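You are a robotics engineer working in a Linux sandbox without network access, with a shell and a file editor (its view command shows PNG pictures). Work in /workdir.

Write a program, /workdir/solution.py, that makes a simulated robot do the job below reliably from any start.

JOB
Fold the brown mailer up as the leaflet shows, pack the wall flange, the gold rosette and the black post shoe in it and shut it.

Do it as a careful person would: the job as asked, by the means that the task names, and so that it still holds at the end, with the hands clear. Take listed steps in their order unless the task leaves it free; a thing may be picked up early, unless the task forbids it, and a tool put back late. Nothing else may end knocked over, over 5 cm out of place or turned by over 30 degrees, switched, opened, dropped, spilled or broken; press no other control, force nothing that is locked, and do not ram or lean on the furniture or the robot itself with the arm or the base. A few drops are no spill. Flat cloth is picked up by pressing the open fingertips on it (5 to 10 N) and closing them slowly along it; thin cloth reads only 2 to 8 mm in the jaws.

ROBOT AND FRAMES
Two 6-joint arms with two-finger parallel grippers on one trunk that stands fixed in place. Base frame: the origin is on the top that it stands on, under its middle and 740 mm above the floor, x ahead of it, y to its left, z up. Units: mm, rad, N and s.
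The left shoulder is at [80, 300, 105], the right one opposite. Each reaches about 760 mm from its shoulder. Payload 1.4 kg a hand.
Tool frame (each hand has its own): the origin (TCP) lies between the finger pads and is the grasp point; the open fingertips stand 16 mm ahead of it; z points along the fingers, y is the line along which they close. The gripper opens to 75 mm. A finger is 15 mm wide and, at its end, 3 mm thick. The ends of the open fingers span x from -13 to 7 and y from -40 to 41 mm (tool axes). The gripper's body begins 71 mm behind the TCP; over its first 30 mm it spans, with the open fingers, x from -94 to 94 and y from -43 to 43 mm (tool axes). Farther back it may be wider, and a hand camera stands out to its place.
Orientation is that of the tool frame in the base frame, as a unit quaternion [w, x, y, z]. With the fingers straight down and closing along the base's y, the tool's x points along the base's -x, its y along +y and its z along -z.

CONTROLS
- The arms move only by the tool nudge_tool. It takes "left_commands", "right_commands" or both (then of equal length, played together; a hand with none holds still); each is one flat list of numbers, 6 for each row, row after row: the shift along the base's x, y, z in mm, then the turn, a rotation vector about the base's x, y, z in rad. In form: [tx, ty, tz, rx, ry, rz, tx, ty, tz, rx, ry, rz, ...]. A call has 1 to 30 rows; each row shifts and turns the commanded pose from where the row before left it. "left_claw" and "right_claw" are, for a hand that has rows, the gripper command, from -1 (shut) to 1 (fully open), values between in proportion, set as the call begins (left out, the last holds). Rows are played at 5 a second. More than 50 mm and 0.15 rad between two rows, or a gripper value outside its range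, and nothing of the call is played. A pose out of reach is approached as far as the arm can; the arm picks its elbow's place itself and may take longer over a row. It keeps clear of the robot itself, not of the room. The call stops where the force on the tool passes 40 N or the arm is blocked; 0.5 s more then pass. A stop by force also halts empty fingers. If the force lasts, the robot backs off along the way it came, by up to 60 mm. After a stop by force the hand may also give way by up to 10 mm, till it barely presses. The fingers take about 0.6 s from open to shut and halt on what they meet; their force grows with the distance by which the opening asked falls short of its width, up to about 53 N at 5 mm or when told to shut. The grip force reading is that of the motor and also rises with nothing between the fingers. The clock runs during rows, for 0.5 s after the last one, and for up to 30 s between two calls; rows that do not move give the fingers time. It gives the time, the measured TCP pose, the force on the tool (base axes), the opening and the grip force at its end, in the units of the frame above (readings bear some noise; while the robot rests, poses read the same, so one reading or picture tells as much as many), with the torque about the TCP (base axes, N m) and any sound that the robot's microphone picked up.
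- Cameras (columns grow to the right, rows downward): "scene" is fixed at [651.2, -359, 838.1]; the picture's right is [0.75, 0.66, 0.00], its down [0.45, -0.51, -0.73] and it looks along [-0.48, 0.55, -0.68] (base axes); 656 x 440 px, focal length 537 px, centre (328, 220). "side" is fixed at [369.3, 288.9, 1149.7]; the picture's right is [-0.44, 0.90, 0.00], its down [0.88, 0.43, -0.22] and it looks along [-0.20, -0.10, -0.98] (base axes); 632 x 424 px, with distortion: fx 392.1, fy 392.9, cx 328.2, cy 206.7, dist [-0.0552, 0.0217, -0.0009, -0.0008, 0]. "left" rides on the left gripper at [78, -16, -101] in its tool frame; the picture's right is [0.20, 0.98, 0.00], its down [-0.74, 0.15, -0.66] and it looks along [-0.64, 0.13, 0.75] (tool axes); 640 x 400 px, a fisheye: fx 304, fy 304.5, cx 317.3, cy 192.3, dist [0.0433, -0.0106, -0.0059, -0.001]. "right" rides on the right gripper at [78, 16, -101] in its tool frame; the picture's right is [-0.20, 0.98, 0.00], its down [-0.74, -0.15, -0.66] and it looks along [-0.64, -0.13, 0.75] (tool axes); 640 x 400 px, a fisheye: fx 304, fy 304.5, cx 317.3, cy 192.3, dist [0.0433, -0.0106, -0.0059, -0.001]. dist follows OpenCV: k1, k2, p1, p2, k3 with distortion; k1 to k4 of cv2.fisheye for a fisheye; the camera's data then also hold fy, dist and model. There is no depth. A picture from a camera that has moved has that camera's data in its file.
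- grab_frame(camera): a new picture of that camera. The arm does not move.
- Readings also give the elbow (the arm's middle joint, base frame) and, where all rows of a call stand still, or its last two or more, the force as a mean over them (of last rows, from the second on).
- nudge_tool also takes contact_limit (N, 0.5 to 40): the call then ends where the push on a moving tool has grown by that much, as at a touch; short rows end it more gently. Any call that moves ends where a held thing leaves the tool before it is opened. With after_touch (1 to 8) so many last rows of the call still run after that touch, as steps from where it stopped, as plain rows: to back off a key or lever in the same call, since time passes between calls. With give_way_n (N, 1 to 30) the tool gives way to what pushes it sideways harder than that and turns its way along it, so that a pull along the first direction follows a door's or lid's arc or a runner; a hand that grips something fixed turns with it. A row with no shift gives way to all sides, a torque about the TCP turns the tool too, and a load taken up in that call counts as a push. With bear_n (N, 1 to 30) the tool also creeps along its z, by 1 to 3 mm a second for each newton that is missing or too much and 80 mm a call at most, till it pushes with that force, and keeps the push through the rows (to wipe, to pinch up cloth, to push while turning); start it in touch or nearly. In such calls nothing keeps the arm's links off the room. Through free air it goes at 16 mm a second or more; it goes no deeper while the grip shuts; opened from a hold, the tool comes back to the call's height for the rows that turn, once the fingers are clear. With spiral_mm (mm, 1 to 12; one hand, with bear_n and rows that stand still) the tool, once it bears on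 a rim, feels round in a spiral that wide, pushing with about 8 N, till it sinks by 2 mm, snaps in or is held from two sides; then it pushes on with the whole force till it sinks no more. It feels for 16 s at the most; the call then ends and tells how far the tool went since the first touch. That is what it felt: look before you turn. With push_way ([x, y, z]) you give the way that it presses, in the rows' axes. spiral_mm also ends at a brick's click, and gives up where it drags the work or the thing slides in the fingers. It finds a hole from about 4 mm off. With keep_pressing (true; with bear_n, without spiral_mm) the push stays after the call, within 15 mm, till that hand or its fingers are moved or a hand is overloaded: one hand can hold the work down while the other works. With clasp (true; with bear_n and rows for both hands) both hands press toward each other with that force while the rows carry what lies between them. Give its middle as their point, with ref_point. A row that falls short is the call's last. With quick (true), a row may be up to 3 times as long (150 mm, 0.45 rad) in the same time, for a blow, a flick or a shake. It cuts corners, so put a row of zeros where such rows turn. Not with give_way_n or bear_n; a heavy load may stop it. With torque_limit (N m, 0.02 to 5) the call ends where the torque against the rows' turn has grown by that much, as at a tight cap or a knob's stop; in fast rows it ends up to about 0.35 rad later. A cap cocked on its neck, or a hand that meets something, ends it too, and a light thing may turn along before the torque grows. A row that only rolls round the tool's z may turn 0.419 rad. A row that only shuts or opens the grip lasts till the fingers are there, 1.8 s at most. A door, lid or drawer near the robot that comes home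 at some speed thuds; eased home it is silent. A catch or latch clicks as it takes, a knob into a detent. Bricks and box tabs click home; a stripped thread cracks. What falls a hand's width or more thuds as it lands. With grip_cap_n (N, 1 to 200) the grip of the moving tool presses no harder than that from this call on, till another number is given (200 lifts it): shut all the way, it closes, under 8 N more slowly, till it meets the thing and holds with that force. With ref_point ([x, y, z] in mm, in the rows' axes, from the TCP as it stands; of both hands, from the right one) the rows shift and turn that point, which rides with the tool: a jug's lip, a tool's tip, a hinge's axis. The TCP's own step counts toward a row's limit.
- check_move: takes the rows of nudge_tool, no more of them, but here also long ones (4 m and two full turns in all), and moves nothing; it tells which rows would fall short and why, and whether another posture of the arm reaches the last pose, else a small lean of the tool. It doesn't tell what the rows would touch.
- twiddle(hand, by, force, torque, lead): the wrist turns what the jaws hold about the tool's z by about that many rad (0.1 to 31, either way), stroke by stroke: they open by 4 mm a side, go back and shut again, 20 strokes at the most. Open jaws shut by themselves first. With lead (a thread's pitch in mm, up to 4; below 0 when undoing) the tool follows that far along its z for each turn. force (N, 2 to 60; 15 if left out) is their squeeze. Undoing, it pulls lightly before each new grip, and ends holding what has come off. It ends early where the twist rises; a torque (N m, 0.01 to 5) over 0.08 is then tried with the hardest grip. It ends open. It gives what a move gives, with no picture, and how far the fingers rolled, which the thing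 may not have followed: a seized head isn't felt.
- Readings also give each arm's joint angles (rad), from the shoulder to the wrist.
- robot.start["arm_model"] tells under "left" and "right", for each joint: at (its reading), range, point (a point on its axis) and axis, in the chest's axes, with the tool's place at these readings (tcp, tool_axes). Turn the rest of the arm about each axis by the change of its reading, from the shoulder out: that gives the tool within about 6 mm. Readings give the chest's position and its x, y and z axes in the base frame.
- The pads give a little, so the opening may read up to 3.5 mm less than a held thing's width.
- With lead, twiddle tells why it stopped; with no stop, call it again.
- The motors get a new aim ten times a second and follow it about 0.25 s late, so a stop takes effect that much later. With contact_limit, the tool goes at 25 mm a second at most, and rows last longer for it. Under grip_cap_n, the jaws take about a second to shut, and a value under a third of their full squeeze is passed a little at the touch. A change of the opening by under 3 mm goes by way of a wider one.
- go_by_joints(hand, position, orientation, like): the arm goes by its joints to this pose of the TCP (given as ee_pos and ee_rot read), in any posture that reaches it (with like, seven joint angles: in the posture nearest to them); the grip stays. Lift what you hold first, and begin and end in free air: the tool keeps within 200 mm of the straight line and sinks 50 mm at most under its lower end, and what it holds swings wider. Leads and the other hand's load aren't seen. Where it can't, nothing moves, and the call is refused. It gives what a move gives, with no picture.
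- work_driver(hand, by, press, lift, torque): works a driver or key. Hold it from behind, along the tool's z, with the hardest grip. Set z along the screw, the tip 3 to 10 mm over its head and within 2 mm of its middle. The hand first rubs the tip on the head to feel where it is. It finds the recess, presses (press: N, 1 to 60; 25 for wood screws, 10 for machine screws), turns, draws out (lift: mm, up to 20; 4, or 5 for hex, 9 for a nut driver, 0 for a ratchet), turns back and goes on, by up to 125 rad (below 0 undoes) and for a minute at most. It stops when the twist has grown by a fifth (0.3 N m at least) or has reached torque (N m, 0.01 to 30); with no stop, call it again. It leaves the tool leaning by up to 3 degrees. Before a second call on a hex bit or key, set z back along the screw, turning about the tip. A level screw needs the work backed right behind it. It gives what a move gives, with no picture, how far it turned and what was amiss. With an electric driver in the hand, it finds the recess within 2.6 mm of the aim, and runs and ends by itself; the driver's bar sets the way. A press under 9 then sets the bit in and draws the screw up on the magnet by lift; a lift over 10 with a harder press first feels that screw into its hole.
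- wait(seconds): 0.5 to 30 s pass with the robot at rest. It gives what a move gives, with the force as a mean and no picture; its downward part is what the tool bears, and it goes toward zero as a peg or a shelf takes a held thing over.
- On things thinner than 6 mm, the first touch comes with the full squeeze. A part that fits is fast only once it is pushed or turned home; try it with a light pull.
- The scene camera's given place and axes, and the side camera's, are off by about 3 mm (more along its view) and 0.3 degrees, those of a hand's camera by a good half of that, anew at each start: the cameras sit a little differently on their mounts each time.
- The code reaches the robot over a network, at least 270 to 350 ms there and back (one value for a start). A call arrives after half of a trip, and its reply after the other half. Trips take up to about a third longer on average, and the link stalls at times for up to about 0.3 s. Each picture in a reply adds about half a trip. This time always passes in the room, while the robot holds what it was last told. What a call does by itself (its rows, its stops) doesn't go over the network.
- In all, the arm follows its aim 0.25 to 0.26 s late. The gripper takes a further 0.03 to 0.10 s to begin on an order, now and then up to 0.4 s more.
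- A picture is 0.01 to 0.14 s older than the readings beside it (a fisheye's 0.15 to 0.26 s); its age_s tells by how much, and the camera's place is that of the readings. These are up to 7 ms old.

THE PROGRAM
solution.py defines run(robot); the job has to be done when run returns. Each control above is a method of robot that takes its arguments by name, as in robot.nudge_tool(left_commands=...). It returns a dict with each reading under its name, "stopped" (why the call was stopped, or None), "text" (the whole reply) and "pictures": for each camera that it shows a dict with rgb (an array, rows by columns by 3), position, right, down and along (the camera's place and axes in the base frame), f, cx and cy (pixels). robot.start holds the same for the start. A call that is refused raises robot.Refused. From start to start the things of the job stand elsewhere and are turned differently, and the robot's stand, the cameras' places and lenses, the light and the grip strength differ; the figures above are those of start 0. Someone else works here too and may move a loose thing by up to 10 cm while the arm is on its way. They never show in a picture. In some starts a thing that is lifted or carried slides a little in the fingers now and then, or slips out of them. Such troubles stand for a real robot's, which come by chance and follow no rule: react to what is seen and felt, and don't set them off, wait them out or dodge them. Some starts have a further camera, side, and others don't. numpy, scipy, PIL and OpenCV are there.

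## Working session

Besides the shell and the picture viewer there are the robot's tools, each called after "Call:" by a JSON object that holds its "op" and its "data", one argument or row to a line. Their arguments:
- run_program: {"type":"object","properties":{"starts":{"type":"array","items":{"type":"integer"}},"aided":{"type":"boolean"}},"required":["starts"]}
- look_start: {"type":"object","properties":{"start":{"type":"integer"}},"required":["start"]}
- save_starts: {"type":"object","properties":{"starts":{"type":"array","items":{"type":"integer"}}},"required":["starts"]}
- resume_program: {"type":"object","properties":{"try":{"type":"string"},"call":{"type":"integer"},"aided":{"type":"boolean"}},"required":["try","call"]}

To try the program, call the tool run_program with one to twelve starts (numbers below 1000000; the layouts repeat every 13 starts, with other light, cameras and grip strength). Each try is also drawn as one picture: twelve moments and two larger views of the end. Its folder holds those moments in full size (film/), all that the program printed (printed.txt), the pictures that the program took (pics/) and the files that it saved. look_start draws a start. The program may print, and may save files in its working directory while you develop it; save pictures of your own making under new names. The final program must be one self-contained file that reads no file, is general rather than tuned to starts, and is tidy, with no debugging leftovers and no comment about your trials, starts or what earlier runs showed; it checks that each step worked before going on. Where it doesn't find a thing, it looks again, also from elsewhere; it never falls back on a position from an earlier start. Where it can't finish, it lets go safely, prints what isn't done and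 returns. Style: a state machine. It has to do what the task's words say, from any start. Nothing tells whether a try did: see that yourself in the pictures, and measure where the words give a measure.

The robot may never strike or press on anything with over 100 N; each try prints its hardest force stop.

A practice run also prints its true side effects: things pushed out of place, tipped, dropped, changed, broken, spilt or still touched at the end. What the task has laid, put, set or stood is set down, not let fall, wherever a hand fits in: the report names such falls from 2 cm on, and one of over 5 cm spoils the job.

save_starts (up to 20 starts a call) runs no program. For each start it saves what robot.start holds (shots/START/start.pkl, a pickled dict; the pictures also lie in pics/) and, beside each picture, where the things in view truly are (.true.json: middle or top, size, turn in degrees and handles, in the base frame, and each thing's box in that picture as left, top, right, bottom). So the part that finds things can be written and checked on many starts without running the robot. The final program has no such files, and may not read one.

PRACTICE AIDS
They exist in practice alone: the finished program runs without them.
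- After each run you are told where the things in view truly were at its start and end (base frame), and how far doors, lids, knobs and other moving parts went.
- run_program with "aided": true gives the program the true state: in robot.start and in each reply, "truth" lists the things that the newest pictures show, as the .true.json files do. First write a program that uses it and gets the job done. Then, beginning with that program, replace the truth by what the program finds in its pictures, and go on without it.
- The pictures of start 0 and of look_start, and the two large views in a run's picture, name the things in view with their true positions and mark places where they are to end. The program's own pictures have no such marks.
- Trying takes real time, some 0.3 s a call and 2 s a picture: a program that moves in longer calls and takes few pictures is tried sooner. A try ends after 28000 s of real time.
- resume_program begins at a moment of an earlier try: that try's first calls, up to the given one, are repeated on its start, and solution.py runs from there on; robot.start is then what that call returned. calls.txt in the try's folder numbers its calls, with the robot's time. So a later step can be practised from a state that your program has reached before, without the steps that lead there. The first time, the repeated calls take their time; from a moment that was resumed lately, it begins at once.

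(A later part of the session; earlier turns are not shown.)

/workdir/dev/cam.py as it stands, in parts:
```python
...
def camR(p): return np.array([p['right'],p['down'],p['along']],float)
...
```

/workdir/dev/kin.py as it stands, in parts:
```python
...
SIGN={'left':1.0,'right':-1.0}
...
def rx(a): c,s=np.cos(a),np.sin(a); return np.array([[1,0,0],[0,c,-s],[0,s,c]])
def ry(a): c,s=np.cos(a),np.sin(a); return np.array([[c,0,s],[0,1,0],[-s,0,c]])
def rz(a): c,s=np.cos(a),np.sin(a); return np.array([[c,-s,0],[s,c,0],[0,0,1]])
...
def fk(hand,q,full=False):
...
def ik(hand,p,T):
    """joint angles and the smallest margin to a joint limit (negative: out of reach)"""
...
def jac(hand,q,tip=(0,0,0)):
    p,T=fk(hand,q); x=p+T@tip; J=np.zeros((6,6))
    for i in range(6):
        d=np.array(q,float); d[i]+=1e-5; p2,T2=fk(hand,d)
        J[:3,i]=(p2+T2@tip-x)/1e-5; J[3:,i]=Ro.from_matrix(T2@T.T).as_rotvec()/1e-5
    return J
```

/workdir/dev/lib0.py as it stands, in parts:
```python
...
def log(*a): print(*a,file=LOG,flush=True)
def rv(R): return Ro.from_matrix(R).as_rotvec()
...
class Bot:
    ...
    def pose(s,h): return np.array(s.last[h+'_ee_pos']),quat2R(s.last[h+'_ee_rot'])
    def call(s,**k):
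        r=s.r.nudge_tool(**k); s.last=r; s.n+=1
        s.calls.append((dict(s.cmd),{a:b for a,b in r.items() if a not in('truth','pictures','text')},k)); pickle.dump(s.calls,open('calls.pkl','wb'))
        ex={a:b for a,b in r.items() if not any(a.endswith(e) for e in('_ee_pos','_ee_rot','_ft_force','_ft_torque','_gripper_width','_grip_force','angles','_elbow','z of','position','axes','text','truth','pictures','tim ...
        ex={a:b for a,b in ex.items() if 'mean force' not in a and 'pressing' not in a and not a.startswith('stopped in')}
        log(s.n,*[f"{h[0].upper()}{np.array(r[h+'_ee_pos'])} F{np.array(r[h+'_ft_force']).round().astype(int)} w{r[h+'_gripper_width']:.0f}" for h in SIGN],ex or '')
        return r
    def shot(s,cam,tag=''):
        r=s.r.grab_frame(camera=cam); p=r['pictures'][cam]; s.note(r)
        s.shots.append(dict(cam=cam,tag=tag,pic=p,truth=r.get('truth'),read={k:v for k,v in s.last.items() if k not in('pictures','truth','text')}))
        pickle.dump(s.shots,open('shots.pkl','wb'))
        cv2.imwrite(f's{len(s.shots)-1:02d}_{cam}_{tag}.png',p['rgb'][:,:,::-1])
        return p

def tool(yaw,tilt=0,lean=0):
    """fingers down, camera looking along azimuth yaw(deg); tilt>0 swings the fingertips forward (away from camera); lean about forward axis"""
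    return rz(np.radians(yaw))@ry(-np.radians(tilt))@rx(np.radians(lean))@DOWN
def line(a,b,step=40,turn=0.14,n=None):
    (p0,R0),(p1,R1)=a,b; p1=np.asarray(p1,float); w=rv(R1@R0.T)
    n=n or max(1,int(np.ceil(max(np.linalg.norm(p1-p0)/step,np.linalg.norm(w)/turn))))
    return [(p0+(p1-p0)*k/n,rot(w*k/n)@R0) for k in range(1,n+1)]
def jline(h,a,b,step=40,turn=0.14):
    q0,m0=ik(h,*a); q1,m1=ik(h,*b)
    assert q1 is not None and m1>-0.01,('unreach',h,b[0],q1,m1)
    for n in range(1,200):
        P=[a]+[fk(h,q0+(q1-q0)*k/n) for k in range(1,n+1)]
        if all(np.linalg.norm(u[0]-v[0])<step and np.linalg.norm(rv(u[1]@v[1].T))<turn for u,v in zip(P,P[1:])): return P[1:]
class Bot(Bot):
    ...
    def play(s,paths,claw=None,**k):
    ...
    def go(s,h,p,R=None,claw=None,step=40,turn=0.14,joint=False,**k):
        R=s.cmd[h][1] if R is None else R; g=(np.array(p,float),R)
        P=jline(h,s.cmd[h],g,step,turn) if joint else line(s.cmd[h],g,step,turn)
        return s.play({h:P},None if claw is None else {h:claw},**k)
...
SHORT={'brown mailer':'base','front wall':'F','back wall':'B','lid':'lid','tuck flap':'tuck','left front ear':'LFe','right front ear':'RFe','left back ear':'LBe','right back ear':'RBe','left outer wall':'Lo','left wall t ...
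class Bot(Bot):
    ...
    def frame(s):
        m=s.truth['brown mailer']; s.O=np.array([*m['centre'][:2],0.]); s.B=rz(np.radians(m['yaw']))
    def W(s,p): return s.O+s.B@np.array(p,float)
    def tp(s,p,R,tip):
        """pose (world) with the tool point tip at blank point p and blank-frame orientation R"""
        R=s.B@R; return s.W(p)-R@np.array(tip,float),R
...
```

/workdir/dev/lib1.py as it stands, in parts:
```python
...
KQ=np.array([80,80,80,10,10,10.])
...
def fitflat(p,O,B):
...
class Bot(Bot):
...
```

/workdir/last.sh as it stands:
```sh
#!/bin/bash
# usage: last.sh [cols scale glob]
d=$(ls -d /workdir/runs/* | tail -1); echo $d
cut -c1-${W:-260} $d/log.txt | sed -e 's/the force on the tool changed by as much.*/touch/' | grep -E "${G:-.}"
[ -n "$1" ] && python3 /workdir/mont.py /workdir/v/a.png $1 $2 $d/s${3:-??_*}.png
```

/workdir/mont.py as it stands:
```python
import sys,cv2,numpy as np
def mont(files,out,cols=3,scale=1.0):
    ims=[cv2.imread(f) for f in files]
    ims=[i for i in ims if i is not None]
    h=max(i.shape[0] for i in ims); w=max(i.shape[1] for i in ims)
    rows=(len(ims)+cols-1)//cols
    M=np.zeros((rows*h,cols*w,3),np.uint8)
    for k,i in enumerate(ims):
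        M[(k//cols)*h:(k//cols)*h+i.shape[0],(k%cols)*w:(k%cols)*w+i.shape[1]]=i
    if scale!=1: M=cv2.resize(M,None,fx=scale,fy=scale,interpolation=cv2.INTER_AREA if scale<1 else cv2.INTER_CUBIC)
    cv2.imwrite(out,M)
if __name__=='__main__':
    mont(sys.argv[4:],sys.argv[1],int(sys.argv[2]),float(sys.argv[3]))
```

```bash
cd /workdir; cat > solution.py <<'E'
import sys; sys.path.insert(0,'/workdir/dev')
from lib1 import *
def run(robot):
    b=Bot(robot); b.frame(); rng=np.random.default_rng(1); out=[]
    park={'left':([200,520,140],tool(55,20)),'right':([200,-520,140],tool(-55,20))}
    b.play({h:jline(h,b.cmd[h],(np.array(park[h][0],float),park[h][1])) for h in SIGN})
    for h in SIGN:
        s=SIGN[h]; n=0
        while n<16:
            p=np.array([rng.uniform(170,350),s*rng.uniform(-80,220),rng.uniform(70,170)])
            T=tool(rng.uniform(-180,180),rng.uniform(-35,25),rng.uniform(-40,40))
            q,m=ik(h,p,T)
            if m<0.1: continue
            c=p+T@[78,0,-101]; a=T@[-.64,0,.75]
            if a[2]>-.55: continue
            g=c-a*c[2]/a[2]
            if np.linalg.norm(g-b.W([0,60,0]))>120: continue
            f=fk(h,q,True)
            if min(np.hypot(*u[:2]) for u in (c,f['w'],f['j4']))<150 or max(c[0],f['w'][0])>400: continue
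            P=jline(h,b.cmd[h],(p,T))
            if min(u[0][2] for u in P)<55: continue
            r=b.play({h:P}); n+=1
            b.last=robot.wait(seconds=.5); pic=b.shot(h)
            c,R,k,res=fitflat(pic,b.O,b.B); D=(b.B@R.T)@camR(pic); pr,Rr=b.pose(h)
            pt=b.W(c)+D@(pr-pic['position']); log(h,k,round(res,2),pt-pr,np.degrees(rv(D)))
            out.append((h,np.delete(b.last[h+'_joint angles'],2),pr,Rr,pt,D@Rr,k,res,b.cmd[h]))
        b.go(h,*park[h],joint=True)
    pickle.dump(out,open('cal.pkl','wb'))
E
```

```text
(no output)
```

Call:
{"op": "run_program", "data": {
  "starts": [12,1],
  "aided": true
}}

```text
start 12: the program ran to its end; ended at 173 s after 99 calls; force stops 0; side effects: none; picture: runs/016_start12/film.png
truly, at the start (base frame, mm): brown mailer middle [132.0, -75.0, 2.0], turned -97.0 degrees; wall flange middle [171.0, -455.0, 24.0], turned -122.0 degrees; brown mailer inside top [136.0, -76.0, 3.0], turned -97.0 degrees; gold rosette middle [243.0, -500.0, 24.0], turned -122.0 degrees; black post shoe middle [315.0, -545.0, 23.0], turned -122.0 degrees; order board middle [243.0, -500.0, 8.0], turned -122.0 degrees; brown mailer left lid wing middle [326.0, 16.0, 2.0], turned to 0.0 degrees (shut 90.0, open 0.0); brown mailer left inner wall middle [157.0, 134.0, 2.0], turned to 0.0 degrees (shut 90.0, open 0.0); brown mailer left back ear middle [236.0, 33.0, 2.0], turned to 0.0 degrees (shut 90.0, open 0.0); brown mailer left wall top middle [152.0, 96.0, 2.0], turned to 0.0 degrees (shut 90.0, open 0.0); brown mailer left outer wall middle [148.0, 58.0, 2.0], turned to -0.0 degrees (shut 90.0, open 0.0); brown mailer right inner wall middle [108.0, -285.0, 2.0], turned to 0.0 degrees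 (shut 90.0, open 0.0); brown mailer right wall top middle [112.0, -247.0, 2.0], turned to 0.0 degrees (shut 90.0, open 0.0); brown mailer lid middle [314.0, -97.0, 2.0], turned to -0.0 degrees (shut 90.0, open 0.0); brown mailer tuck flap middle [400.0, -107.0, 2.0], turned to -0.0 degrees (shut 90.0, open 0.0); leaflet middle [540.0, -106.0, 133.0], turned -89.0 degrees
truly, at the end (base frame, mm): brown mailer middle [132.0, -75.0, 2.0], turned -97.0 degrees; wall flange middle [171.0, -455.0, 24.0], turned -122.0 degrees; brown mailer inside top [136.0, -76.0, 3.0], turned -97.0 degrees; gold rosette middle [243.0, -500.0, 24.0], turned -122.0 degrees; black post shoe middle [315.0, -545.0, 23.0], turned -122.0 degrees; order board middle [243.0, -500.0, 8.0], turned -122.0 degrees; brown mailer right inner wall middle [108.0, -285.0, 2.0], turned to 0.0 degrees (shut 90.0, open 0.0); brown mailer right wall top middle [112.0, -247.0, 2.0], turned to 0.0 degrees (shut 90.0, open 0.0); brown mailer right back ear middle [208.0, -205.0, 2.0], turned to 0.0 degrees (shut 90.0, open 0.0); brown mailer right outer wall middle [117.0, -209.0, 2.0], turned to -0.0 degrees (shut 90.0, open 0.0); brown mailer right lid wing middle [300.0, -209.0, 2.0], turned to 0.0 degrees (shut 90.0, open 0.0); brown mailer right front ear middle [28.0, -184.0, 2.0], turned to -0.0 degrees (shut 90.0, open 0.0); brown mailer left inner wall middle [157.0, 134.0, 2.0], turned to 0.0 degrees (shut 90.0, open 0.0); brown mailer left wall top middle [152.0, 96.0, 2.0], turned to 0.0 degrees (shut 90.0, open 0.0)
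truly, parts that move: brown mailer left lid wing turns from 90 (shut) to 0 (open) degrees: 0 at the start, 0 to 0 on the way, 0 at the end; brown mailer left inner wall turns from 90 (shut) to 0 (open) degrees: 0 at the start, 0 to 0 on the way, 0 at the end; brown mailer left back ear turns from 90 (shut) to 0 (open) degrees: 0 at the start, 0 to 0 on the way, 0 at the end; brown mailer left wall top turns from 90 (shut) to 0 (open) degrees: 0 at the start, 0 to 0 on the way, 0 at the end; brown mailer left outer wall turns from 90 (shut) to 0 (open) degrees: -0 at the start, -0 to -0 on the way, -0 at the end; brown mailer right inner wall turns from 90 (shut) to 0 (open) degrees: 0 at the start, 0 to 0 on the way, 0 at the end; brown mailer right wall top turns from 90 (shut) to 0 (open) degrees: 0 at the start, 0 to 0 on the way, 0 at the end; brown mailer lid turns from 90 (shut) to 0 (open) degrees: -0 at the start, -0 to -0 on the way, -0 at the end

start 1: the program ran to its end; ended at 157 s after 100 calls; force stops 0; side effects: none; picture: runs/016_start1/film.png
truly, at the start (base frame, mm): brown mailer middle [143.0, 98.0, 2.0], turned 81.0 degrees; wall flange middle [67.0, 484.0, 24.0], turned 4.0 degrees; brown mailer inside top [139.0, 99.0, 3.0], turned 81.0 degrees; gold rosette middle [61.0, 569.0, 24.0], turned 4.0 degrees; black post shoe middle [55.0, 654.0, 23.0], turned 4.0 degrees; brown mailer right front ear middle [251.0, 203.0, 2.0], turned to -0.0 degrees (shut 90.0, open 0.0); brown mailer right inner wall middle [175.0, 307.0, 2.0], turned to 0.0 degrees (shut 90.0, open 0.0); brown mailer right wall top middle [169.0, 269.0, 2.0], turned to 0.0 degrees (shut 90.0, open 0.0); brown mailer right outer wall middle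 [163.0, 230.0, 2.0], turned to -0.0 degrees (shut 90.0, open 0.0); brown mailer front wall middle [233.0, 84.0, 2.0], turned to 0.0 degrees (shut 90.0, open 0.0); brown mailer left front ear middle [214.0, -34.0, 2.0], turned to -0.0 degrees (shut 90.0, open 0.0); brown mailer right back ear middle [71.0, 230.0, 2.0], turned to 0.0 degrees (shut 90.0, open 0.0); brown mailer left inner wall middle [111.0, -111.0, 2.0], turned to 0.0 degrees (shut 90.0, open 0.0); brown mailer left wall top middle [117.0, -73.0, 2.0], turned to 0.0 degrees (shut 90.0, open 0.0); brown mailer left outer wall middle [123.0, -34.0, 2.0], turned to -0.0 degrees (shut 90.0, open 0.0); brown mailer back wall middle [52.0, 112.0, 2.0], turned to -0.0 degrees (shut 90.0, open 0.0)
truly, at the end (base frame, mm): brown mailer middle [143.0, 98.0, 2.0], turned 81.0 degrees; wall flange middle [67.0, 484.0, 24.0], turned 4.0 degrees; brown mailer inside top [139.0, 99.0, 3.0], turned 81.0 degrees; gold rosette middle [61.0, 569.0, 24.0], turned 4.0 degrees; black post shoe middle [55.0, 654.0, 23.0], turned 4.0 degrees; order board middle [61.0, 569.0, 8.0], turned 4.0 degrees; brown mailer right inner wall middle [175.0, 307.0, 2.0], turned to 0.0 degrees (shut 90.0, open 0.0); brown mailer right wall top middle [169.0, 269.0, 2.0], turned to 0.0 degrees (shut 90.0, open 0.0); brown mailer right outer wall middle [163.0, 230.0, 2.0], turned to -0.0 degrees (shut 90.0, open 0.0); brown mailer right back ear middle [71.0, 230.0, 2.0], turned to 0.0 degrees (shut 90.0, open 0.0); brown mailer right front ear middle [251.0, 203.0, 2.0], turned to -0.0 degrees (shut 90.0, open 0.0); brown mailer right lid wing middle [-20.0, 238.0, 2.0], turned to 0.0 degrees (shut 90.0, open 0.0); brown mailer left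 inner wall middle [111.0, -111.0, 2.0], turned to 0.0 degrees (shut 90.0, open 0.0); brown mailer back wall middle [52.0, 112.0, 2.0], turned to -0.0 degrees (shut 90.0, open 0.0); brown mailer front wall middle [233.0, 84.0, 2.0], turned to 0.0 degrees (shut 90.0, open 0.0)
truly, parts that move: brown mailer right front ear turns from 90 (shut) to 0 (open) degrees: -0 at the start, -0 to -0 on the way, -0 at the end; brown mailer right inner wall turns from 90 (shut) to 0 (open) degrees: 0 at the start, 0 to 0 on the way, 0 at the end; brown mailer right wall top turns from 90 (shut) to 0 (open) degrees: 0 at the start, 0 to 0 on the way, 0 at the end; brown mailer right outer wall turns from 90 (shut) to 0 (open) degrees: -0 at the start, -0 to -0 on the way, -0 at the end; brown mailer front wall turns from 90 (shut) to 0 (open) degrees: 0 at the start, 0 to 0 on the way, 0 at the end; brown mailer left front ear turns from 90 (shut) to 0 (open) degrees: -0 at the start, -0 to -0 on the way, -0 at the end; brown mailer right back ear turns from 90 (shut) to 0 (open) degrees: 0 at the start, 0 to 0 on the way, 0 at the end; brown mailer left inner wall turns from 90 (shut) to 0 (open) degrees: 0 at the start, 0 to 0 on the way, 0 at the end
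```

```bash
cd /workdir; cat > dev/t5.py <<'E'
import pickle,glob,sys
sys.path.insert(0,'/workdir/dev')
from kin import *
from scipy.optimize import least_squares
np.set_printoptions(precision=2,suppress=True,linewidth=200)
def rv(R): return Ro.from_matrix(R).as_rotvec()
def grav(h,q):
    def U(q):
        f=fk(h,q,True); return 9.81e-3*(1.2*(f['sh'][2]+f['el'][2])/2+1.0*(f['el'][2]+f['j4'][2])/2+.45*(f['j4'][2]+f['w'][2])/2+.4*f['w'][2]+.7*(f['p']-f['T']@[0,0,90])[2])
    return np.array([(U(q+1e-4*e)-U(q))/1e-4 for e in np.eye(6)])
for fn in sorted(glob.glob('/workdir/runs/*/cal.pkl')):
    D=pickle.load(open(fn,'rb'))
    for h in SIGN:
        d=[x for x in D if x[0]==h and x[6]>80 and x[7]<0.5]
        Q=[ik(h,x[2],x[3])[0] for x in d]; G=[grav(h,q) for q in Q]
        def res(x,mode):
            r=[]
            for u,q,g in zip(d,Q,G):
                dq=x[:6].copy()
                if mode>=2: dq-=g*np.array([0,x[12],x[12],x[13],x[13],0])
                if mode>=3: dq-=np.tanh(g/.1)*np.array([0,0,0,0,x[14],0])
                p,T=fk(h,q+dq)
                if mode>=1: p=p+x[6:9]*100; T=T@Ro.from_rotvec(x[9:12]).as_matrix(); p=p+T@np.cross(x[9:12],[-78,0,101])
                r+=[*(p-u[4]),*(rv(T@u[5].T)*150)]
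            return np.r_[r,x[:6]*5,x[6:9]*50,x[9:12]*100,x[12:]*5]
        print(fn[14:25],h,len(d),'fk-vs-read',np.abs([fk(h,u[1])[0]-u[2] for u in d]).max(0))
        for mode in (0,1,2,3):
            s=least_squares(res,np.zeros(15),args=(mode,),loss='soft_l1'); r=s.fun[:6*len(d)].reshape(-1,6)
            print('  ',mode,'rms',np.sqrt((r**2).mean(0))*[1,1,1,.38,.38,.38],'dq',np.degrees(s.x[:6]),s.x[6:9]*100,np.degrees(s.x[9:12]),np.degrees(s.x[12:]))
E
python3 dev/t5.py; grep -hE "^(left|right)|reach" runs/016*/log.txt | cut -c1-200
```

```text
016_start1/ left 14 fk-vs-read [0.55 0.59 0.51]
   0 rms [2.68 2.35 3.17 0.53 0.54 0.32] dq [-1.35  1.73 -0.34  1.22  1.08 -3.93] [0. 0. 0.] [0. 0. 0.] [0. 0. 0.]
   1 rms [1.01 0.78 0.96 0.28 0.46 0.21] dq [ 0.05  0.07  0.03  2.7   1.14 -1.95] [10.17 -4.11 -4.03] [-0.06 -0.12  0.63] [0. 0. 0.]
   2 rms [1.01 0.83 0.9  0.28 0.43 0.21] dq [ 0.03 -0.2   0.15  2.4   1.11 -1.98] [10.51 -4.48 -2.23] [-0.09  0.02  0.62] [0.06 0.34 0.  ]
   3 rms [0.93 0.68 0.88 0.29 0.42 0.22] dq [-0.08 -0.33 -0.02  2.56  1.16 -2.07] [10.63 -4.82 -1.95] [-0.18  0.41  0.64] [0.07 0.37 0.46]
016_start1/ right 8 fk-vs-read [0.32 0.58 0.51]
   0 rms [1.39 7.59 3.91 0.52 0.47 0.21] dq [-2.43  2.48 -2.07  4.8   0.13 -3.86] [0. 0. 0.] [0. 0. 0.] [0. 0. 0.]
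   1 rms [0.94 7.87 3.31 0.4  0.32 0.2 ] dq [-0.79  1.   -0.43  4.58  0.28 -2.11] [12.02 -0.45 -1.05] [ 0.25 -0.24 -0.15] [0. 0. 0.]
   2 rms [0.98 8.01 3.37 0.39 0.29 0.2 ] dq [-1.01  1.51 -0.46  4.58  0.06 -2.33] [10.79 -0.92 -0.59] [ 0.29  0.15 -0.13] [-0.05  0.6   0.  ]
   3 rms [1.   8.07 3.33 0.39 0.25 0.2 ] dq [-0.87  1.41 -0.48  4.67  0.   -2.27] [11.43 -1.01 -0.62] [ 0.46  0.01 -0.08] [-0.04  0.71 -0.27]
016_start12 left 16 fk-vs-read [0.44 0.53 0.53]
   0 rms [1.82 1.4  1.5  0.23 0.27 0.22] dq [-0.76  0.55  0.5   0.41 -1.09  1.8 ] [0. 0. 0.] [0. 0. 0.] [0. 0. 0.]
   1 rms [1.4  1.24 1.16 0.2  0.27 0.2 ] dq [-0.52  0.97 -0.11  0.62 -1.01  1.76] [ 0.11  2.86 -0.76] [ 0.01 -0.22 -0.29] [0. 0. 0.]
   2 rms [1.26 1.21 1.18 0.22 0.23 0.21] dq [-0.43  0.15 -0.18  0.6  -1.03  1.71] [ 1.16  1.98 -1.  ] [ 0.01 -0.01 -0.43] [0.07 0.38 0.  ]
   3 rms [1.27 1.18 1.18 0.23 0.22 0.22] dq [-0.43  0.08 -0.16  0.58 -1.    1.73] [ 1.27  1.87 -0.94] [ 0.01  0.04 -0.41] [0.07 0.37 0.1 ]
016_start12 right 14 fk-vs-read [0.4  0.44 0.21]
   0 rms [2.63 1.22 1.46 0.71 0.8  0.27] dq [ 1.14 -0.8   1.12 -1.53  2.07  4.29] [0. 0. 0.] [0. 0. 0.] [0. 0. 0.]
   1 rms [1.81 0.75 1.27 0.67 0.63 0.24] dq [ 0.26  0.01 -0.01 -1.06  2.18  3.98] [-6.34  0.06 -1.79] [ 0.03 -0.3  -0.6 ] [0. 0. 0.]
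   2 rms [1.68 0.85 1.29 0.65 0.63 0.24] dq [ 0.24 -0.41 -0.03 -1.23  2.15  3.99] [-6.21  0.32 -0.27] [ 0.09 -0.01 -0.61] [0.06 0.59 0.  ]
   3 rms [1.68 0.85 1.29 0.65 0.64 0.24] dq [ 0.24 -0.4  -0.03 -1.23  2.15  3.99] [-6.22  0.3  -0.27] [ 0.09 -0.02 -0.61] [ 0.06  0.59 -0.01]
left 71 0.25 [  5.4 -15.5   2.4] [ 0.9 -0.9 -3.2]
left 211 0.25 [ 9.3  5.2 -2.1] [ 3.8  0.3 -2.6]
left 206 0.25 [11.2  6.9 -6.5] [ 3.6 -0.9 -2.4]
left 165 0.25 [ 5.4  4.2 -1.8] [ 2.3  0.5 -2.6]
left 163 0.25 [10.9  6.2 -6.4] [ 4.3 -0.6 -2.2]
left 233 0.25 [ 4.4  5.3 -3.6] [ 2.5  1.  -2.6]
left 239 0.25 [ 9.6  6.4 -2.4] [ 3.8  0.4 -2.3]
left 209 0.25 [ 6.6  6.4 -1. ] [ 2.9  0.  -2.7]
left 58 0.25 [  0.5 -21.4  -2.2] [ 2.9 -0.1 -2.6]
left 150 0.25 [10.4  6.5 -1.9] [ 2.9  0.6 -2.5]
left 194 0.25 [ 8.   7.6 -3. ] [ 3.7 -0.6 -2.6]
left 128 0.25 [ 2.5  3.6 -1.8] [ 2.8  0.  -2.6]
left 169 0.25 [ 6.3  5.2 -7.7] [ 3.9 -0.3 -1.8]
left 135 0.25 [ 2.7  3.5 -4.1] [ 1.4  1.  -2.6]
left 233 0.25 [ 3.8  4.3 -7.9] [ 2.7  1.  -2.1]
left 199 0.25 [ 3.3  6.2 -2.2] [ 1.5  1.4 -2.7]
right 71 0.25 [14.3 14.4 -5.4] [-2.8  0.   0.3]
right 197 0.25 [ 12.2 -20.6  -8.9] [-4.8  1.2  1.4]
right 47 0.5 [11.3  8.2  3.9] [-2.5 -1.3 -0.5]
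right 241 0.25 [  3.2 -13.7  -6. ] [-2.8  3.3  1.3]
right 88 0.25 [ 11.3   0.8 -16.2] [-3.9  1.7  1. ]
right 63 0.5 [ 16.3  12.5 -15.8] [-1.8  2.5  0.3]
right 186 0.25 [  6.2 -15.5   1.9] [-2.8  2.5  1. ]
right 110 0.25 [  7.4 -10.1  -2.9] [-4.   1.7  1.7]
right 54 0.5 [ 7.  15.1 -1.6] [0.3 2.2 0.7]
right 18 0.5 [ 5.8 -0.6 -2.4] [ 0.9  0.4 -0.4]
right 97 0.25 [11.8 -7.7 -5.1] [-5.3  0.7  1.4]
right 186 0.25 [  8.3 -15.2   2. ] [-2.7  2.2  1. ]
right 53 0.25 [10.7  0.9  5.2] [-2.9 -0.3  0.1]
right 39 0.75 [  6.2 -10.7  -2. ] [-1.3 -2.7  0.2]
right 232 0.25 [  7.8 -17.8 -11.3] [-4.7  1.6  1.3]
right 49 0.25 [  3.7 -11.5   7.4] [-1.2 -6.1  1.4]
left 181 0.25 [-1.3  4.7 -7.9] [0.7 1.2 2.9]
left 228 0.25 [-3.4  2.5 -6.2] [-0.2  2.1  2. ]
left 219 0.25 [-2.   5.8 -7.4] [0.5 2.1 2.3]
left 257 0.25 [-1.5  5.4 -8.9] [-0.2  2.   1.8]
left 177 0.25 [-2.3  4.9 -4.5] [0.6 2.7 1.3]
left 209 0.25 [-0.5  5.9 -6. ] [0.3 1.8 2.4]
left 171 0.25 [-3.   6.2 -7.1] [0.9 1.7 2.3]
left 248 0.25 [-3.8  4.9 -8.7] [0.4 1.9 2.2]
left 188 0.25 [  0.8   8.5 -10.6] [0.2 1.3 2.3]
left 183 0.25 [ 2.7  1.7 -0.8] [0.9 2.1 2.3]
left 183 0.25 [-0.3  5.1 -8.6] [0.6 2.  2.3]
left 223 0.25 [-0.6  6.3 -8.5] [0.2 1.1 2.8]
left 242 0.25 [-1.6  3.9 -3. ] [0.3 1.9 2.2]
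left 183 0.25 [-0.3  1.9  0.2] [0.4 1.7 2.5]
left 206 0.25 [ 1.9  4.7 -5.2] [1.2 1.4 2.9]
left 194 0.25 [-3.2  3.9 -3.9] [0.6 1.8 2.6]
right 191 0.25 [-0.8 -0.3 -3.2] [-3.  -0.3 -2.2]
right 163 0.5 [-3.   2.2  1.3] [-3.7 -1.1 -3.1]
right 200 0.25 [-0.2  3.9 -1.9] [-1.  -1.7 -3.6]
right 210 0.25 [-2.1  2.9 -1.9] [-0.7 -2.4 -3.1]
right 219 0.25 [-4.1  1.3  1.1] [ 1.1 -4.5 -2.1]
right 139 0.25 [-4.1  1.8 -2.7] [-2.3 -2.9 -2.6]
right 180 0.25 [ 2.5  0.  -4.8] [-2.3 -1.4 -2.6]
right 192 0.25 [-1.4  1.5 -4.2] [-2.  -2.4 -2.6]
right 46 0.5 [-0.6 -0.6 -2.9] [1.1 2.  0.1]
right 210 0.25 [-4.8 -3.   0.7] [ 1.1 -1.  -3.5]
right 191 0.25 [-2.   3.8 -4.3] [-0.1 -3.8 -2.7]
right 136 0.25 [-4.2 -0.6 -1. ] [ 0.4 -2.6 -2.4]
right 115 0.25 [-1.7 -1.1  2. ] [ 2.4 -1.6 -2.7]
right 230 0.25 [-4.1  1.4 -0.6] [ 0.4 -3.4 -3. ]
right 142 0.25 [ 0.4 -1.  -8.3] [-2.9 -0.8 -2. ]
right 189 0.25 [-4.6 -2.5  1.1] [ 0.2 -2.6 -3.3]
```

```bash
cd /workdir; cat > dev/lib2.py <<'E'
from lib1 import *
import lib0, glob, os
from scipy.optimize import least_squares
L,R='left','right'
def grav(h,q):
    f=fk(h,q,True); s=SIGN[h]; g=np.zeros(6)
    M=[(1.2,(f['sh']+f['el'])/2,1),(1.0,(f['el']+f['j4'])/2,2),(.45,(f['j4']+f['w'])/2,3),(.4,f['w'],4),(.7,f['p']-f['T']@[0,0,90],5)]
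    ax=[None,(f['sh'],f['R2'][:,1]),(f['el'],f['R2'][:,1]),(f['j4'],f['R2'][:,1]),(f['w'],s*f['R4'][:,2])]
    for j in range(1,5):
        for m,c,k in M:
            if k>=j: g[j]+=9.81e-3*m*np.cross(ax[j][1],c-ax[j][0])[2]
    return g
SAG=np.radians([0,.065,.065,.45,.45,0])
def tfk(h,q,x):
    p,T=fk(h,q+x[:6]-SAG*grav(h,q)); return p+x[6:9],T
def tik(h,pose,x):
    q,m=ik(h,pose[0]-x[6:9],pose[1])
    if q is None: raise RuntimeError(('unreach',h,pose[0]))
    return q-x[:6]+SAG*grav(h,q)
def fitarm(h,d):
    sig=np.r_[np.radians([.5,.5,.5,3,3,3]),8,8,3]
    def res(x):
        r=[]
        for q,pt,Rt in d:
            p,T=tfk(h,q,x*sig); r+=[*(p-pt),*(rv(T@Rt.T)*150)]
        return np.r_[r,x]
    return least_squares(res,np.zeros(9),loss='soft_l1').x*sig
def loadcal(start):
    D=pickle.load(open(sorted(glob.glob(f'/workdir/runs/*_start{start}/cal.pkl'))[-1],'rb'))
    return {h:fitarm(h,[(ik(h,u[2],u[3])[0],u[4],u[5]) for u in D if u[0]==h and u[6]>120 and u[7]<.5]) for h in SIGN}
class Bot(Bot):
    def __init__(s,robot):
        super().__init__(robot); s.start=int(os.getcwd().split('start')[-1].split('_')[0]); s.cal=loadcal(s.start)
        s.goal={h:s.true(h) for h in SIGN}; s.load={h:np.zeros(6) for h in SIGN}; s.trim={h:np.zeros(6) for h in SIGN}; s.off={h:np.zeros(6) for h in SIGN}
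    def q(s,h): return ik(h,*s.pose(h))[0]
    def true(s,h): return tfk(h,s.q(h),s.cal[h])
    def w(s,h): return s.last[h+'_gripper_width']
    def order(s,h,pose,F=None,tip=(0,0,16)):
        q=tik(h,pose,s.cal[h])+s.trim[h]
        if F is not None: q=q+jac(h,q,tip)[:3].T@np.asarray(F,float)/1000/KQ
        return q
    def run(s,paths,claw=None,**k):
        """paths: hand -> list of (true pose, F, tip); interpolated in joint space to fit the row limits"""
        n=max(len(p) for p in paths.values()); Q={}
        for h,p in paths.items():
            p=[u if len(u)==3 else (u,None,(0,0,16)) for u in p]; p=p+[p[-1]]*(n-len(p))
            Q[h]=np.array([ik(h,*s.cmd[h])[0]]+[s.order(h,*u) for u in p]); s.goal[h]=p[-1][0]
        out={h:[] for h in paths}; st=k.pop('step',45); tn=k.pop('turn',.14)
        for i in range(n):
            for m in range(1,200):
                S={h:[fk(h,Q[h][i]+(Q[h][i+1]-Q[h][i])*j/m) for j in range(m+1)] for h in Q}
                if all(np.linalg.norm(u[0]-v[0])<st and np.linalg.norm(rv(u[1]@v[1].T))<tn for P in S.values() for u,v in zip(P,P[1:])): break
            for h in Q: out[h]+=S[h][1:]
        r=s.play(out,claw,**k); return r
    def to(s,h,pose,F=None,tip=(0,0,16),claw=None,lin=False,**k):
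        P=line(s.goal[h],pose,25,.14) if lin else [pose]
        return s.run({h:[(u,F,tip) for u in P]},None if claw is None else {h:claw},**k)
    def up(s,h,d,**k): return s.to(h,(s.goal[h][0]+np.array(d,float),s.goal[h][1]),lin=True,**k)
    def grip(s,h,w,n=2,**k): return s.play({h:[s.cmd[h]]*n},{h:max(-1,w/37.5-1)},**k)
    def err(s,h,tip=(0,0,16)):
        p,T=s.true(h); g=s.goal[h]; e=s.B.T@(p+T@tip-g[0]-g[1]@tip); a=np.degrees(s.B.T@rv(T@g[1].T)); log('      err',h,e,a); return e
    def tipat(s,h,tip):
        p,T=s.true(h); return s.B.T@(p+T@np.array(tip,float)-s.O)
    def look(s,tag='',cams=('side',)):
        for c in cams: s.shot(c,tag)
        m=s.truth['brown mailer']; seen={x['name'].replace('brown mailer ','') for u in s.shots[-len(cams):] for x in u['truth']}
        s.ang={SHORT[n]:x['now'] for n,x in s.truth.items() if 'now' in x}
        log('   STATE',len(s.shots)-1,tag,m['centre'],m['yaw'],m['tilt'],'' if 'brown mailer' in seen else 'OLD',' '.join(f"{SHORT[n]}={x['now']:.0f}{'' if n in seen else '?'}" for n,x in s.truth.items() if 'now' in x and abs(x['now'])>1))
        s.frame()
def margin(h,poses):
    return min(ik(h,*u)[1] for u in poses)
def RX(a): return rx(np.radians(a))
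def RY(a): return ry(np.radians(a))
def RZ(a): return rz(np.radians(a))
E
cat > solution.py <<'E'
import sys; sys.path.insert(0,'/workdir/dev')
from lib2 import *
def run(robot):
    b=Bot(robot); b.frame(); h=L
    T0=tool(180)   # tool y = -Y : finger +y is the front (edge) one
    X=40
    def pose(phi,z=3,y=-50.5,w=75,F=None):
        t=np.array([-3,-w/2,16.])
        return b.tp([X,y,z],RX(-phi)@T0,t),F,t
    b.run({h:[pose(-2.4,60)]}); b.run({h:[pose(-2.4,12)]}); b.err(h)
    b.run({h:[pose(-2.4,3,F=[0,0,-20])]},step=6); b.err(h); b.shot(h,'down')
    b.grip(h,0,5,grip_cap_n=5); w=b.w(h); y=b.tipat(h,[-3,-w/2,16])[1]; log(w,y)
    b.run({h:[pose(a,3,y,w,[0,0,-18]) for a in np.arange(4,58,7.5)]}); b.err(h)
    b.look('held')
    b.run({h:[pose(56.5,4,y,w,[0,0,-5])]}); b.grip(h,75); b.up(h,[0,0,40]); b.look('free')
    def g(phi,r=60,F=None,dz=0):
        A=RX(-(phi-90)); return b.tp(np.array([X,-56.5,1.5+dz])+A@[0,0,r],A@T0,[-3,0,8]),F,(0,0,0)
    b.run({h:[g(90,110)]},{h:.1}); b.run({h:[g(45,105)]}); b.run({h:[g(45,58,dz=-3)]},step=15); b.shot(h,'astride')
    b.grip(h,0,4,grip_cap_n=200); b.look('grip')
    last=45
    for a in (70,90,105,120,135,150):
        b.run({h:[g(x,58,[0,0,-4]) for x in np.linspace(last,a,5)]}); b.err(h); b.look(f'held{a}',('scene',))
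        last=a-25; b.run({h:[g(x,58) for x in np.linspace(a,last,4)]}); b.grip(h,30); b.look('free',('scene',)); b.grip(h,0,3)
    b.run({h:[g(x,58) for x in np.linspace(last,80,8)]}); b.look('back',('scene',));b.grip(h,60); b.look('free',('scene',))
E
```

```text
(no output)
```

Call:
{"op": "run_program", "data": {
  "starts": [1],
  "aided": true
}}

```text
start 1: the program ran to its end; ended at 79 s after 57 calls; force stops 0; side effects: none; picture: runs/017_start1/film.png
truly, at the start (base frame, mm): brown mailer middle [143.0, 98.0, 2.0], turned 81.0 degrees; wall flange middle [67.0, 484.0, 24.0], turned 4.0 degrees; brown mailer inside top [139.0, 99.0, 3.0], turned 81.0 degrees; gold rosette middle [61.0, 569.0, 24.0], turned 4.0 degrees; black post shoe middle [55.0, 654.0, 23.0], turned 4.0 degrees; brown mailer right front ear middle [251.0, 203.0, 2.0], turned to -0.0 degrees (shut 90.0, open 0.0); brown mailer right inner wall middle [175.0, 307.0, 2.0], turned to 0.0 degrees (shut 90.0, open 0.0); brown mailer right wall top middle [169.0, 269.0, 2.0], turned to 0.0 degrees (shut 90.0, open 0.0); brown mailer right outer wall middle [163.0, 230.0, 2.0], turned to -0.0 degrees (shut 90.0, open 0.0); brown mailer front wall middle [233.0, 84.0, 2.0], turned to 0.0 degrees (shut 90.0, open 0.0); brown mailer left front ear middle [214.0, -34.0, 2.0], turned to -0.0 degrees (shut 90.0, open 0.0); brown mailer right back ear middle [71.0, 230.0, 2.0], turned to 0.0 degrees (shut 90.0, open 0.0); brown mailer left inner wall middle [111.0, -111.0, 2.0], turned to 0.0 degrees (shut 90.0, open 0.0); brown mailer left wall top middle [117.0, -73.0, 2.0], turned to 0.0 degrees (shut 90.0, open 0.0); brown mailer left outer wall middle [123.0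, -34.0, 2.0], turned to -0.0 degrees (shut 90.0, open 0.0); brown mailer back wall middle [52.0, 112.0, 2.0], turned to -0.0 degrees (shut 90.0, open 0.0)
truly, at the end (base frame, mm): brown mailer middle [141.0, 102.0, 2.0], turned 82.0 degrees; wall flange middle [67.0, 484.0, 24.0], turned 4.0 degrees; brown mailer inside top [137.0, 102.0, 3.0], turned 82.0 degrees; gold rosette middle [61.0, 569.0, 24.0], turned 4.0 degrees; black post shoe middle [55.0, 654.0, 23.0], turned 4.0 degrees; brown mailer right outer wall middle [160.0, 234.0, 2.0], turned to 0.1 degrees (shut 90.0, open 0.0); brown mailer front wall middle [232.0, 89.0, 5.0], turned to 5.2 degrees (shut 90.0, open 0.0); brown mailer right front ear middle [247.0, 208.0, 5.0], turned to 0.0 degrees (shut 90.0, open 0.0); brown mailer back wall middle [50.0, 115.0, 2.0], turned to -0.0 degrees (shut 90.0, open 0.0); brown mailer right wall top middle [165.0, 273.0, 2.0], turned to 0.0 degrees (shut 90.0, open 0.0); brown mailer right back ear middle [68.0, 233.0, 2.0], turned to 0.0 degrees (shut 90.0, open 0.0); brown mailer right inner wall middle [170.0, 311.0, 2.0], turned to 0.0 degrees (shut 90.0, open 0.0); brown mailer left front ear middle [214.0, -30.0, 5.0], turned to 0.0 degrees (shut 90.0, open 0.0); brown mailer left outer wall middle [122.0, -31.0, 2.0], turned to -0.0 degrees (shut 90.0, open 0.0); brown mailer left back ear middle [34.0, -5.0, 2.0], turned to 0.1 degrees (shut 90.0, open 0.0); brown mailer lid middle [-40.0, 127.0, 2.0], turned to -0.0 degrees (shut 90.0, open 0.0)
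truly, parts that move: brown mailer right front ear turns from 90 (shut) to 0 (open) degrees: -0 at the start, -0 to -0 on the way, 0 at the end; brown mailer right inner wall turns from 90 (shut) to 0 (open) degrees: 0 at the start, 0 to 0 on the way, 0 at the end; brown mailer right wall top turns from 90 (shut) to 0 (open) degrees: 0 at the start, 0 to 0 on the way, 0 at the end; brown mailer right outer wall turns from 90 (shut) to 0 (open) degrees: -0 at the start, -0 to 0.1 on the way, 0.1 at the end; brown mailer front wall turns from 90 (shut) to 0 (open) degrees: 0 at the start, 0 to 5.2 on the way, 5.2 at the end; brown mailer left front ear turns from 90 (shut) to 0 (open) degrees: -0 at the start, -0 to -0 on the way, 0 at the end; brown mailer right back ear turns from 90 (shut) to 0 (open) degrees: 0 at the start, 0 to 0 on the way, 0 at the end; brown mailer left inner wall turns from 90 (shut) to 0 (open) degrees: 0 at the start, 0 to 0 on the way, 0 at the end
```

```bash
cd /workdir; sed -i 's/^cut -c1-/sed -E "s, R\\[[^]]*\\] F\\[[^]]*\\] w75 $,," $d\/log.txt > \/tmp\/l.txt; cut -c1-/; s#\$d/log.txt | sed -e#/tmp/l.txt | sed -e#' last.sh; cat last.sh; ./last.sh 4 0.6 '0[0-7]_*'
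```

```text
#!/bin/bash
# usage: last.sh [cols scale glob]
d=$(ls -d /workdir/runs/* | tail -1); echo $d
sed -E "s, R\[[^]]*\] F\[[^]]*\] w75 $,," $d/log.txt > /tmp/l.txt; cut -c1-${W:-260} /tmp/l.txt | sed -e 's/the force on the tool changed by as much.*/touch/' | grep -E "${G:-.}"
[ -n "$1" ] && python3 /workdir/mont.py /workdir/v/a.png $1 $2 $d/s${3:-??_*}.png
/workdir/runs/017_start1
1 L[231.5 121.1  76.4] F[ 2 -2  1] w75
2 L[231.  120.6  30.5] F[-1  0  1] w75
      err left [ 0.8 -0.6  1.9] [-0.5  0.1  0.1]
3 L[232.3 119.1  16.8] F[ 0 -2 17] w75
      err left [-0.5 -2.2 -2.8] [-0.7 -0.  -0.2]
4 L[232.  119.5  16.8] F[-1  0 17] w73
73.2 -53.24260730547385
5 L[191.6 122.3  31. ] F[-7 -3 18] w48 R[ 400.1 -295.5  119.6] F[-1  0  0] w75 {'left hand out of reach, approached as far as the arm can': "row 8 (row 8: the arm would meet the robot's body; short by 6.0 mm and 0.105 rad)"}
      err left [ -3.8   6.  -14.5] [11.   1.3 -1. ]
   STATE 1 held [143.0, 98.0, 2.0] 81.0 0  F=5
6 L[186.  123.8  21.7] F[-5 -3 12] w19 R[ 400.2 -295.6  119.7] F[0 0 0] w75 {'left hand out of reach, approached as far as the arm can': "row 1 (row 1: the arm would meet the robot's body; short by 7.0 mm and 0.122 rad)"}
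7 L[201.  121.1  40.4] F[ 0  0 17] w74
8 L[194.7 128.8  41.4] F[ 4 -1  7] w74 R[ 400.2 -295.5  119.7] F[0 0 0] w75 {'left hand out of reach, approached as far as the arm can': "row 2 (row 2: the arm would meet the robot's body; short by 22.0 mm and 0.122 rad)"}
   STATE 2 free [145.0, 99.0, 2.0] 81.0 0  F=5
9 L[183.4 143.5  97.8] F[-1  2 -1] w43
!! IK left 5 [279.3 117.8  81. ] (array([ 0.6,  0.8,  1.2,  1.9,  1.2, -1.2]), -0.3313818562989004)
10 L[218.1 135.2  89.5] F[-2  3 -1] w40 R[ 400.2 -295.7  119.6] F[0 0 0] w75 {'left hand out of reach, approached as far as the arm can': 'row 3 (row 3: joint 4 at its end (1 is at the shoulder); short by 5.0 mm and 0.035 rad)'}
!! IK left 3 [246.3 122.7  44.5] (array([ 0.7,  0.7,  1.5,  1.6,  1.2, -1.1]), -0.11367167146104773)
11 L[221.7 133.6  80.9] F[ 0  1 -1] w40 R[ 400.2 -295.6  119.6] F[ 0 -1  0] w75 {'left hand out of reach, approached as far as the arm can': 'row 1 (row 1: joint 4 at its end (1 is at the shoulder); short by 6.0 mm and 0.052 rad)'}
12 L[221.6 133.5  80.8] F[-1  1  0] w0
   STATE 4 grip [141.0, 102.0, 2.0] 82.0 0  F=5
!! IK left 1 [251.3 122.2  33.4] (array([ 0.7,  0.7,  1.5,  1.6,  1.2, -1.2]), -0.03732146234183076)
13 L[227.1 130.1  69.8] F[-1  0  0] w0 R[ 400.2 -295.6  119.6] F[0 0 0] w75 {'left hand out of reach, approached as far as the arm can': 'row 1 (row 1: joint 4 at its end (1 is at the shoulder); short by 16.0 mm and 0.087 rad)'}
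      err left [ 3.3 -6.2  8.1] [11.4 -3.8 -5.1]
   STATE 5 held70 [141.0, 102.0, 2.0] 82.0 0  F=5
!! IK left 7 [241.9 127.5  47.5] (array([ 0.7,  0.6,  1.5,  1.6,  1.2, -1.1]), -0.10347084915719917)
14 L[237.4 127.   52. ] F[-1  0  0] w0 R[ 400.2 -295.6  119.6] F[-1  0  0] w75 {'left hand out of reach, approached as far as the arm can': 'row 7 (row 7: joint 4 at its end (1 is at the shoulder); short by 4.0 mm and 0.07 rad)'}
15 L[238.2 126.4  52.1] F[0 1 1] w30
   STATE 6 free [141.0, 102.0, 2.0] 82.0 0  F=5
16 L[238.8 126.6  52.1] F[-1  1  0] w0
!! IK left 0 [251.3 122.2  33.4] (array([ 0.7,  0.7,  1.5,  1.6,  1.2, -1.2]), -0.03732146234183076)
17 L[238.5 126.9  49.2] F[0 0 0] w0 R[ 400.1 -295.6  119.6] F[1 0 0] w75 {'left hand out of reach, approached as far as the arm can': 'row 1 (row 1: joint 4 at its end (1 is at the shoulder); short by 20.0 mm and 0.087 rad)'}
      err left [ -0.6 -33.1 -14.8] [37.1  0.9 -0.6]
   STATE 7 held90 [141.0, 102.0, 2.0] 82.0 0  F=5
18 L[222.1 130.2  63.9] F[-1  2  0] w0
19 L[221.8 130.4  64.1] F[ 0  0 -1] w30
   STATE 8 free [141.0, 102.0, 2.0] 82.0 0  F=5
20 L[222.2 130.5  64.1] F[0 0 0] w0
21 L[166.6 136.7  63.6] F[ 1 -1  1] w0
      err left [ 4.5 10.2 -3.8] [ 3.2 -0.6  0.8]
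   STATE 9 held105 [141.0, 102.0, 2.0] 82.0 0  F=5
22 L[204.2 130.8  68.6] F[-2  2 -1] w0
23 L[204.6 131.   68.6] F[0 0 0] w30
   STATE 10 free [141.0, 102.0, 2.0] 82.0 0  F=5
24 L[204.9 130.3  69. ] F[-2  0 -1] w0
25 L[149.6 139.7  55.4] F[1 1 0] w0
      err left [ 4.9  9.  -4.8] [ 5.  -0.7  1.2]
   STATE 11 held120 [141.0, 102.0, 2.0] 82.0 0  F=5
26 L[187.  131.3  71.2] F[-2  0 -2] w0
27 L[188.  131.5  70.6] F[-1  0  0] w30
   STATE 12 free [141.0, 102.0, 2.0] 82.0 0  F=5
28 L[187.  131.6  70.9] F[ 1  1 -1] w0
29 L[148.6 139.3  54.6] F[0 0 0] w0 R[ 400.1 -295.6  119.6] F[ 0 -1  0] w75 {'left hand out of reach, approached as far as the arm can': "row 7 (row 7: the arm would meet the robot's body; short by 6.0 mm and 0.07 rad)"}
      err left [ 4.4 -0.6  2.5] [19.7 -0.6  1.5]
   STATE 13 held135 [141.0, 102.0, 2.0] 82.0 0  F=5
30 L[148.6 139.3  54.5] F[ 0 -1  0] w0 R[ 400.1 -295.6  119.6] F[1 0 0] w75 {'left hand out of reach, approached as far as the arm can': "row 1 (row 1: the arm would meet the robot's body; short by 6.0 mm and 0.105 rad)"}
31 L[148.9 139.9  53.7] F[-1 -1  0] w30
   STATE 14 free [141.0, 102.0, 2.0] 82.0 0  F=5
32 L[149.  140.   53.3] F[-1  1  0] w0
33 L[153.3 138.5  53.3] F[ 0 -1  1] w0 R[ 400.1 -295.6  119.6] F[ 0 -1  1] w75 {'left hand out of reach, approached as far as the arm can': "row 4 (row 4: the arm would meet the robot's body; short by 8.0 mm and 0.07 rad)"}
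      err left [  4.  -13.8  11.8] [32.5 -0.5  0.3]
   STATE 15 held150 [141.0, 102.0, 2.0] 82.0 0  F=5
34 L[153.3 138.5  53.3] F[1 0 1] w0 R[ 400.1 -295.6  119.6] F[0 0 0] w75 {'left hand out of reach, approached as far as the arm can': "row 1 (row 1: the arm would meet the robot's body; short by 11.0 mm and 0.105 rad)"}
35 L[152.8 138.2  53.2] F[ 0 -1  0] w30
   STATE 16 free [141.0, 102.0, 2.0] 82.0 0  F=5
36 L[152.9 138.1  53.2] F[-1  0  0] w0
37 L[152.9 138.2  53.2] F[ 0 -1  0] w0 R[ 400.1 -295.6  119.6] F[ 1 -1  1] w75 {'left hand out of reach, approached as far as the arm can': "row 1 (row 1: the arm would meet the robot's body; short by 5.0 mm and 0.122 rad)"}
   STATE 17 back [141.0, 102.0, 2.0] 82.0 0  F=5
38 L[153.  138.3  53.2] F[ 0 -1  0] w60
   STATE 18 free [141.0, 102.0, 2.0] 82.0 0  F=5
```

```bash
cd /workdir; cat > solution.py <<'E'
import sys; sys.path.insert(0,'/workdir/dev')
from lib2 import *
import re
def run(robot):
    b=Bot(robot); b.frame(); rng=np.random.default_rng(0); out=[]
    def probe(h,p,T,d,other):
        c=b.cmd[h]
        try: P=jline(h,c,(p,T),150,.7)
        except AssertionError: return
        if len(P)>8: return
        n0=len(P); P+=[(p+d*k,T) for k in range(1,31-n0)]
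        rows=[]
        for u in P: rows+=list(u[0]-c[0])+list(rv(u[1]@c[1].T)); c=u
        try: r=robot.check_move(**{h+'_commands':[float(x) for x in rows]})
        except robot.Refused as e: log('ref',e); return
        if len(out)<3: log(r['text'])
        out.append((h,P,n0,r['text'],other)); return 1
    h=L; b.to(R,(np.array([200,-520,140.]),tool(-55,20))); b.to(L,(np.array([330,200,120.]),tool(-20,10)))
    while len(out)<350:
        az=rng.uniform(-.3,1.3); u=np.array([np.cos(az),np.sin(az),0]); T=tool(rng.uniform(-180,180),rng.uniform(-60,60),rng.uniform(-50,50))
        p=u*rng.uniform(230,330)+[0,0,rng.uniform(20,200)]
        if min(ik(h,p-u*k,T)[1] for k in (0,80,160))<.03: continue
        probe(h,p,T,-u*10,None)
    for po in (([250,-80,40],tool(0)),([250,-80,40],tool(90,20)),([250,-80,40],tool(-90,-20)),([220,-60,60],tool(0,0,30))):
        b.to(R,(np.array(po[0],float)+[0,0,30],po[1])); n=len(out); o=b.cmd[R]
        while len(out)<n+70:
            az=rng.uniform(.6,2.2); u=np.array([np.cos(az),np.sin(az),0]); T=tool(rng.uniform(-180,180),rng.uniform(-45,45),rng.uniform(-45,45))
            p=o[0]+u*rng.uniform(260,300)+[0,0,rng.uniform(-40,80)]
            if min(ik(h,p-u*k,T)[1] for k in (0,80,160))<.03: continue
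            probe(h,p,T,-u*10,o)
    pickle.dump(out,open('guard.pkl','wb'))
E
```

```text
(no output)
```

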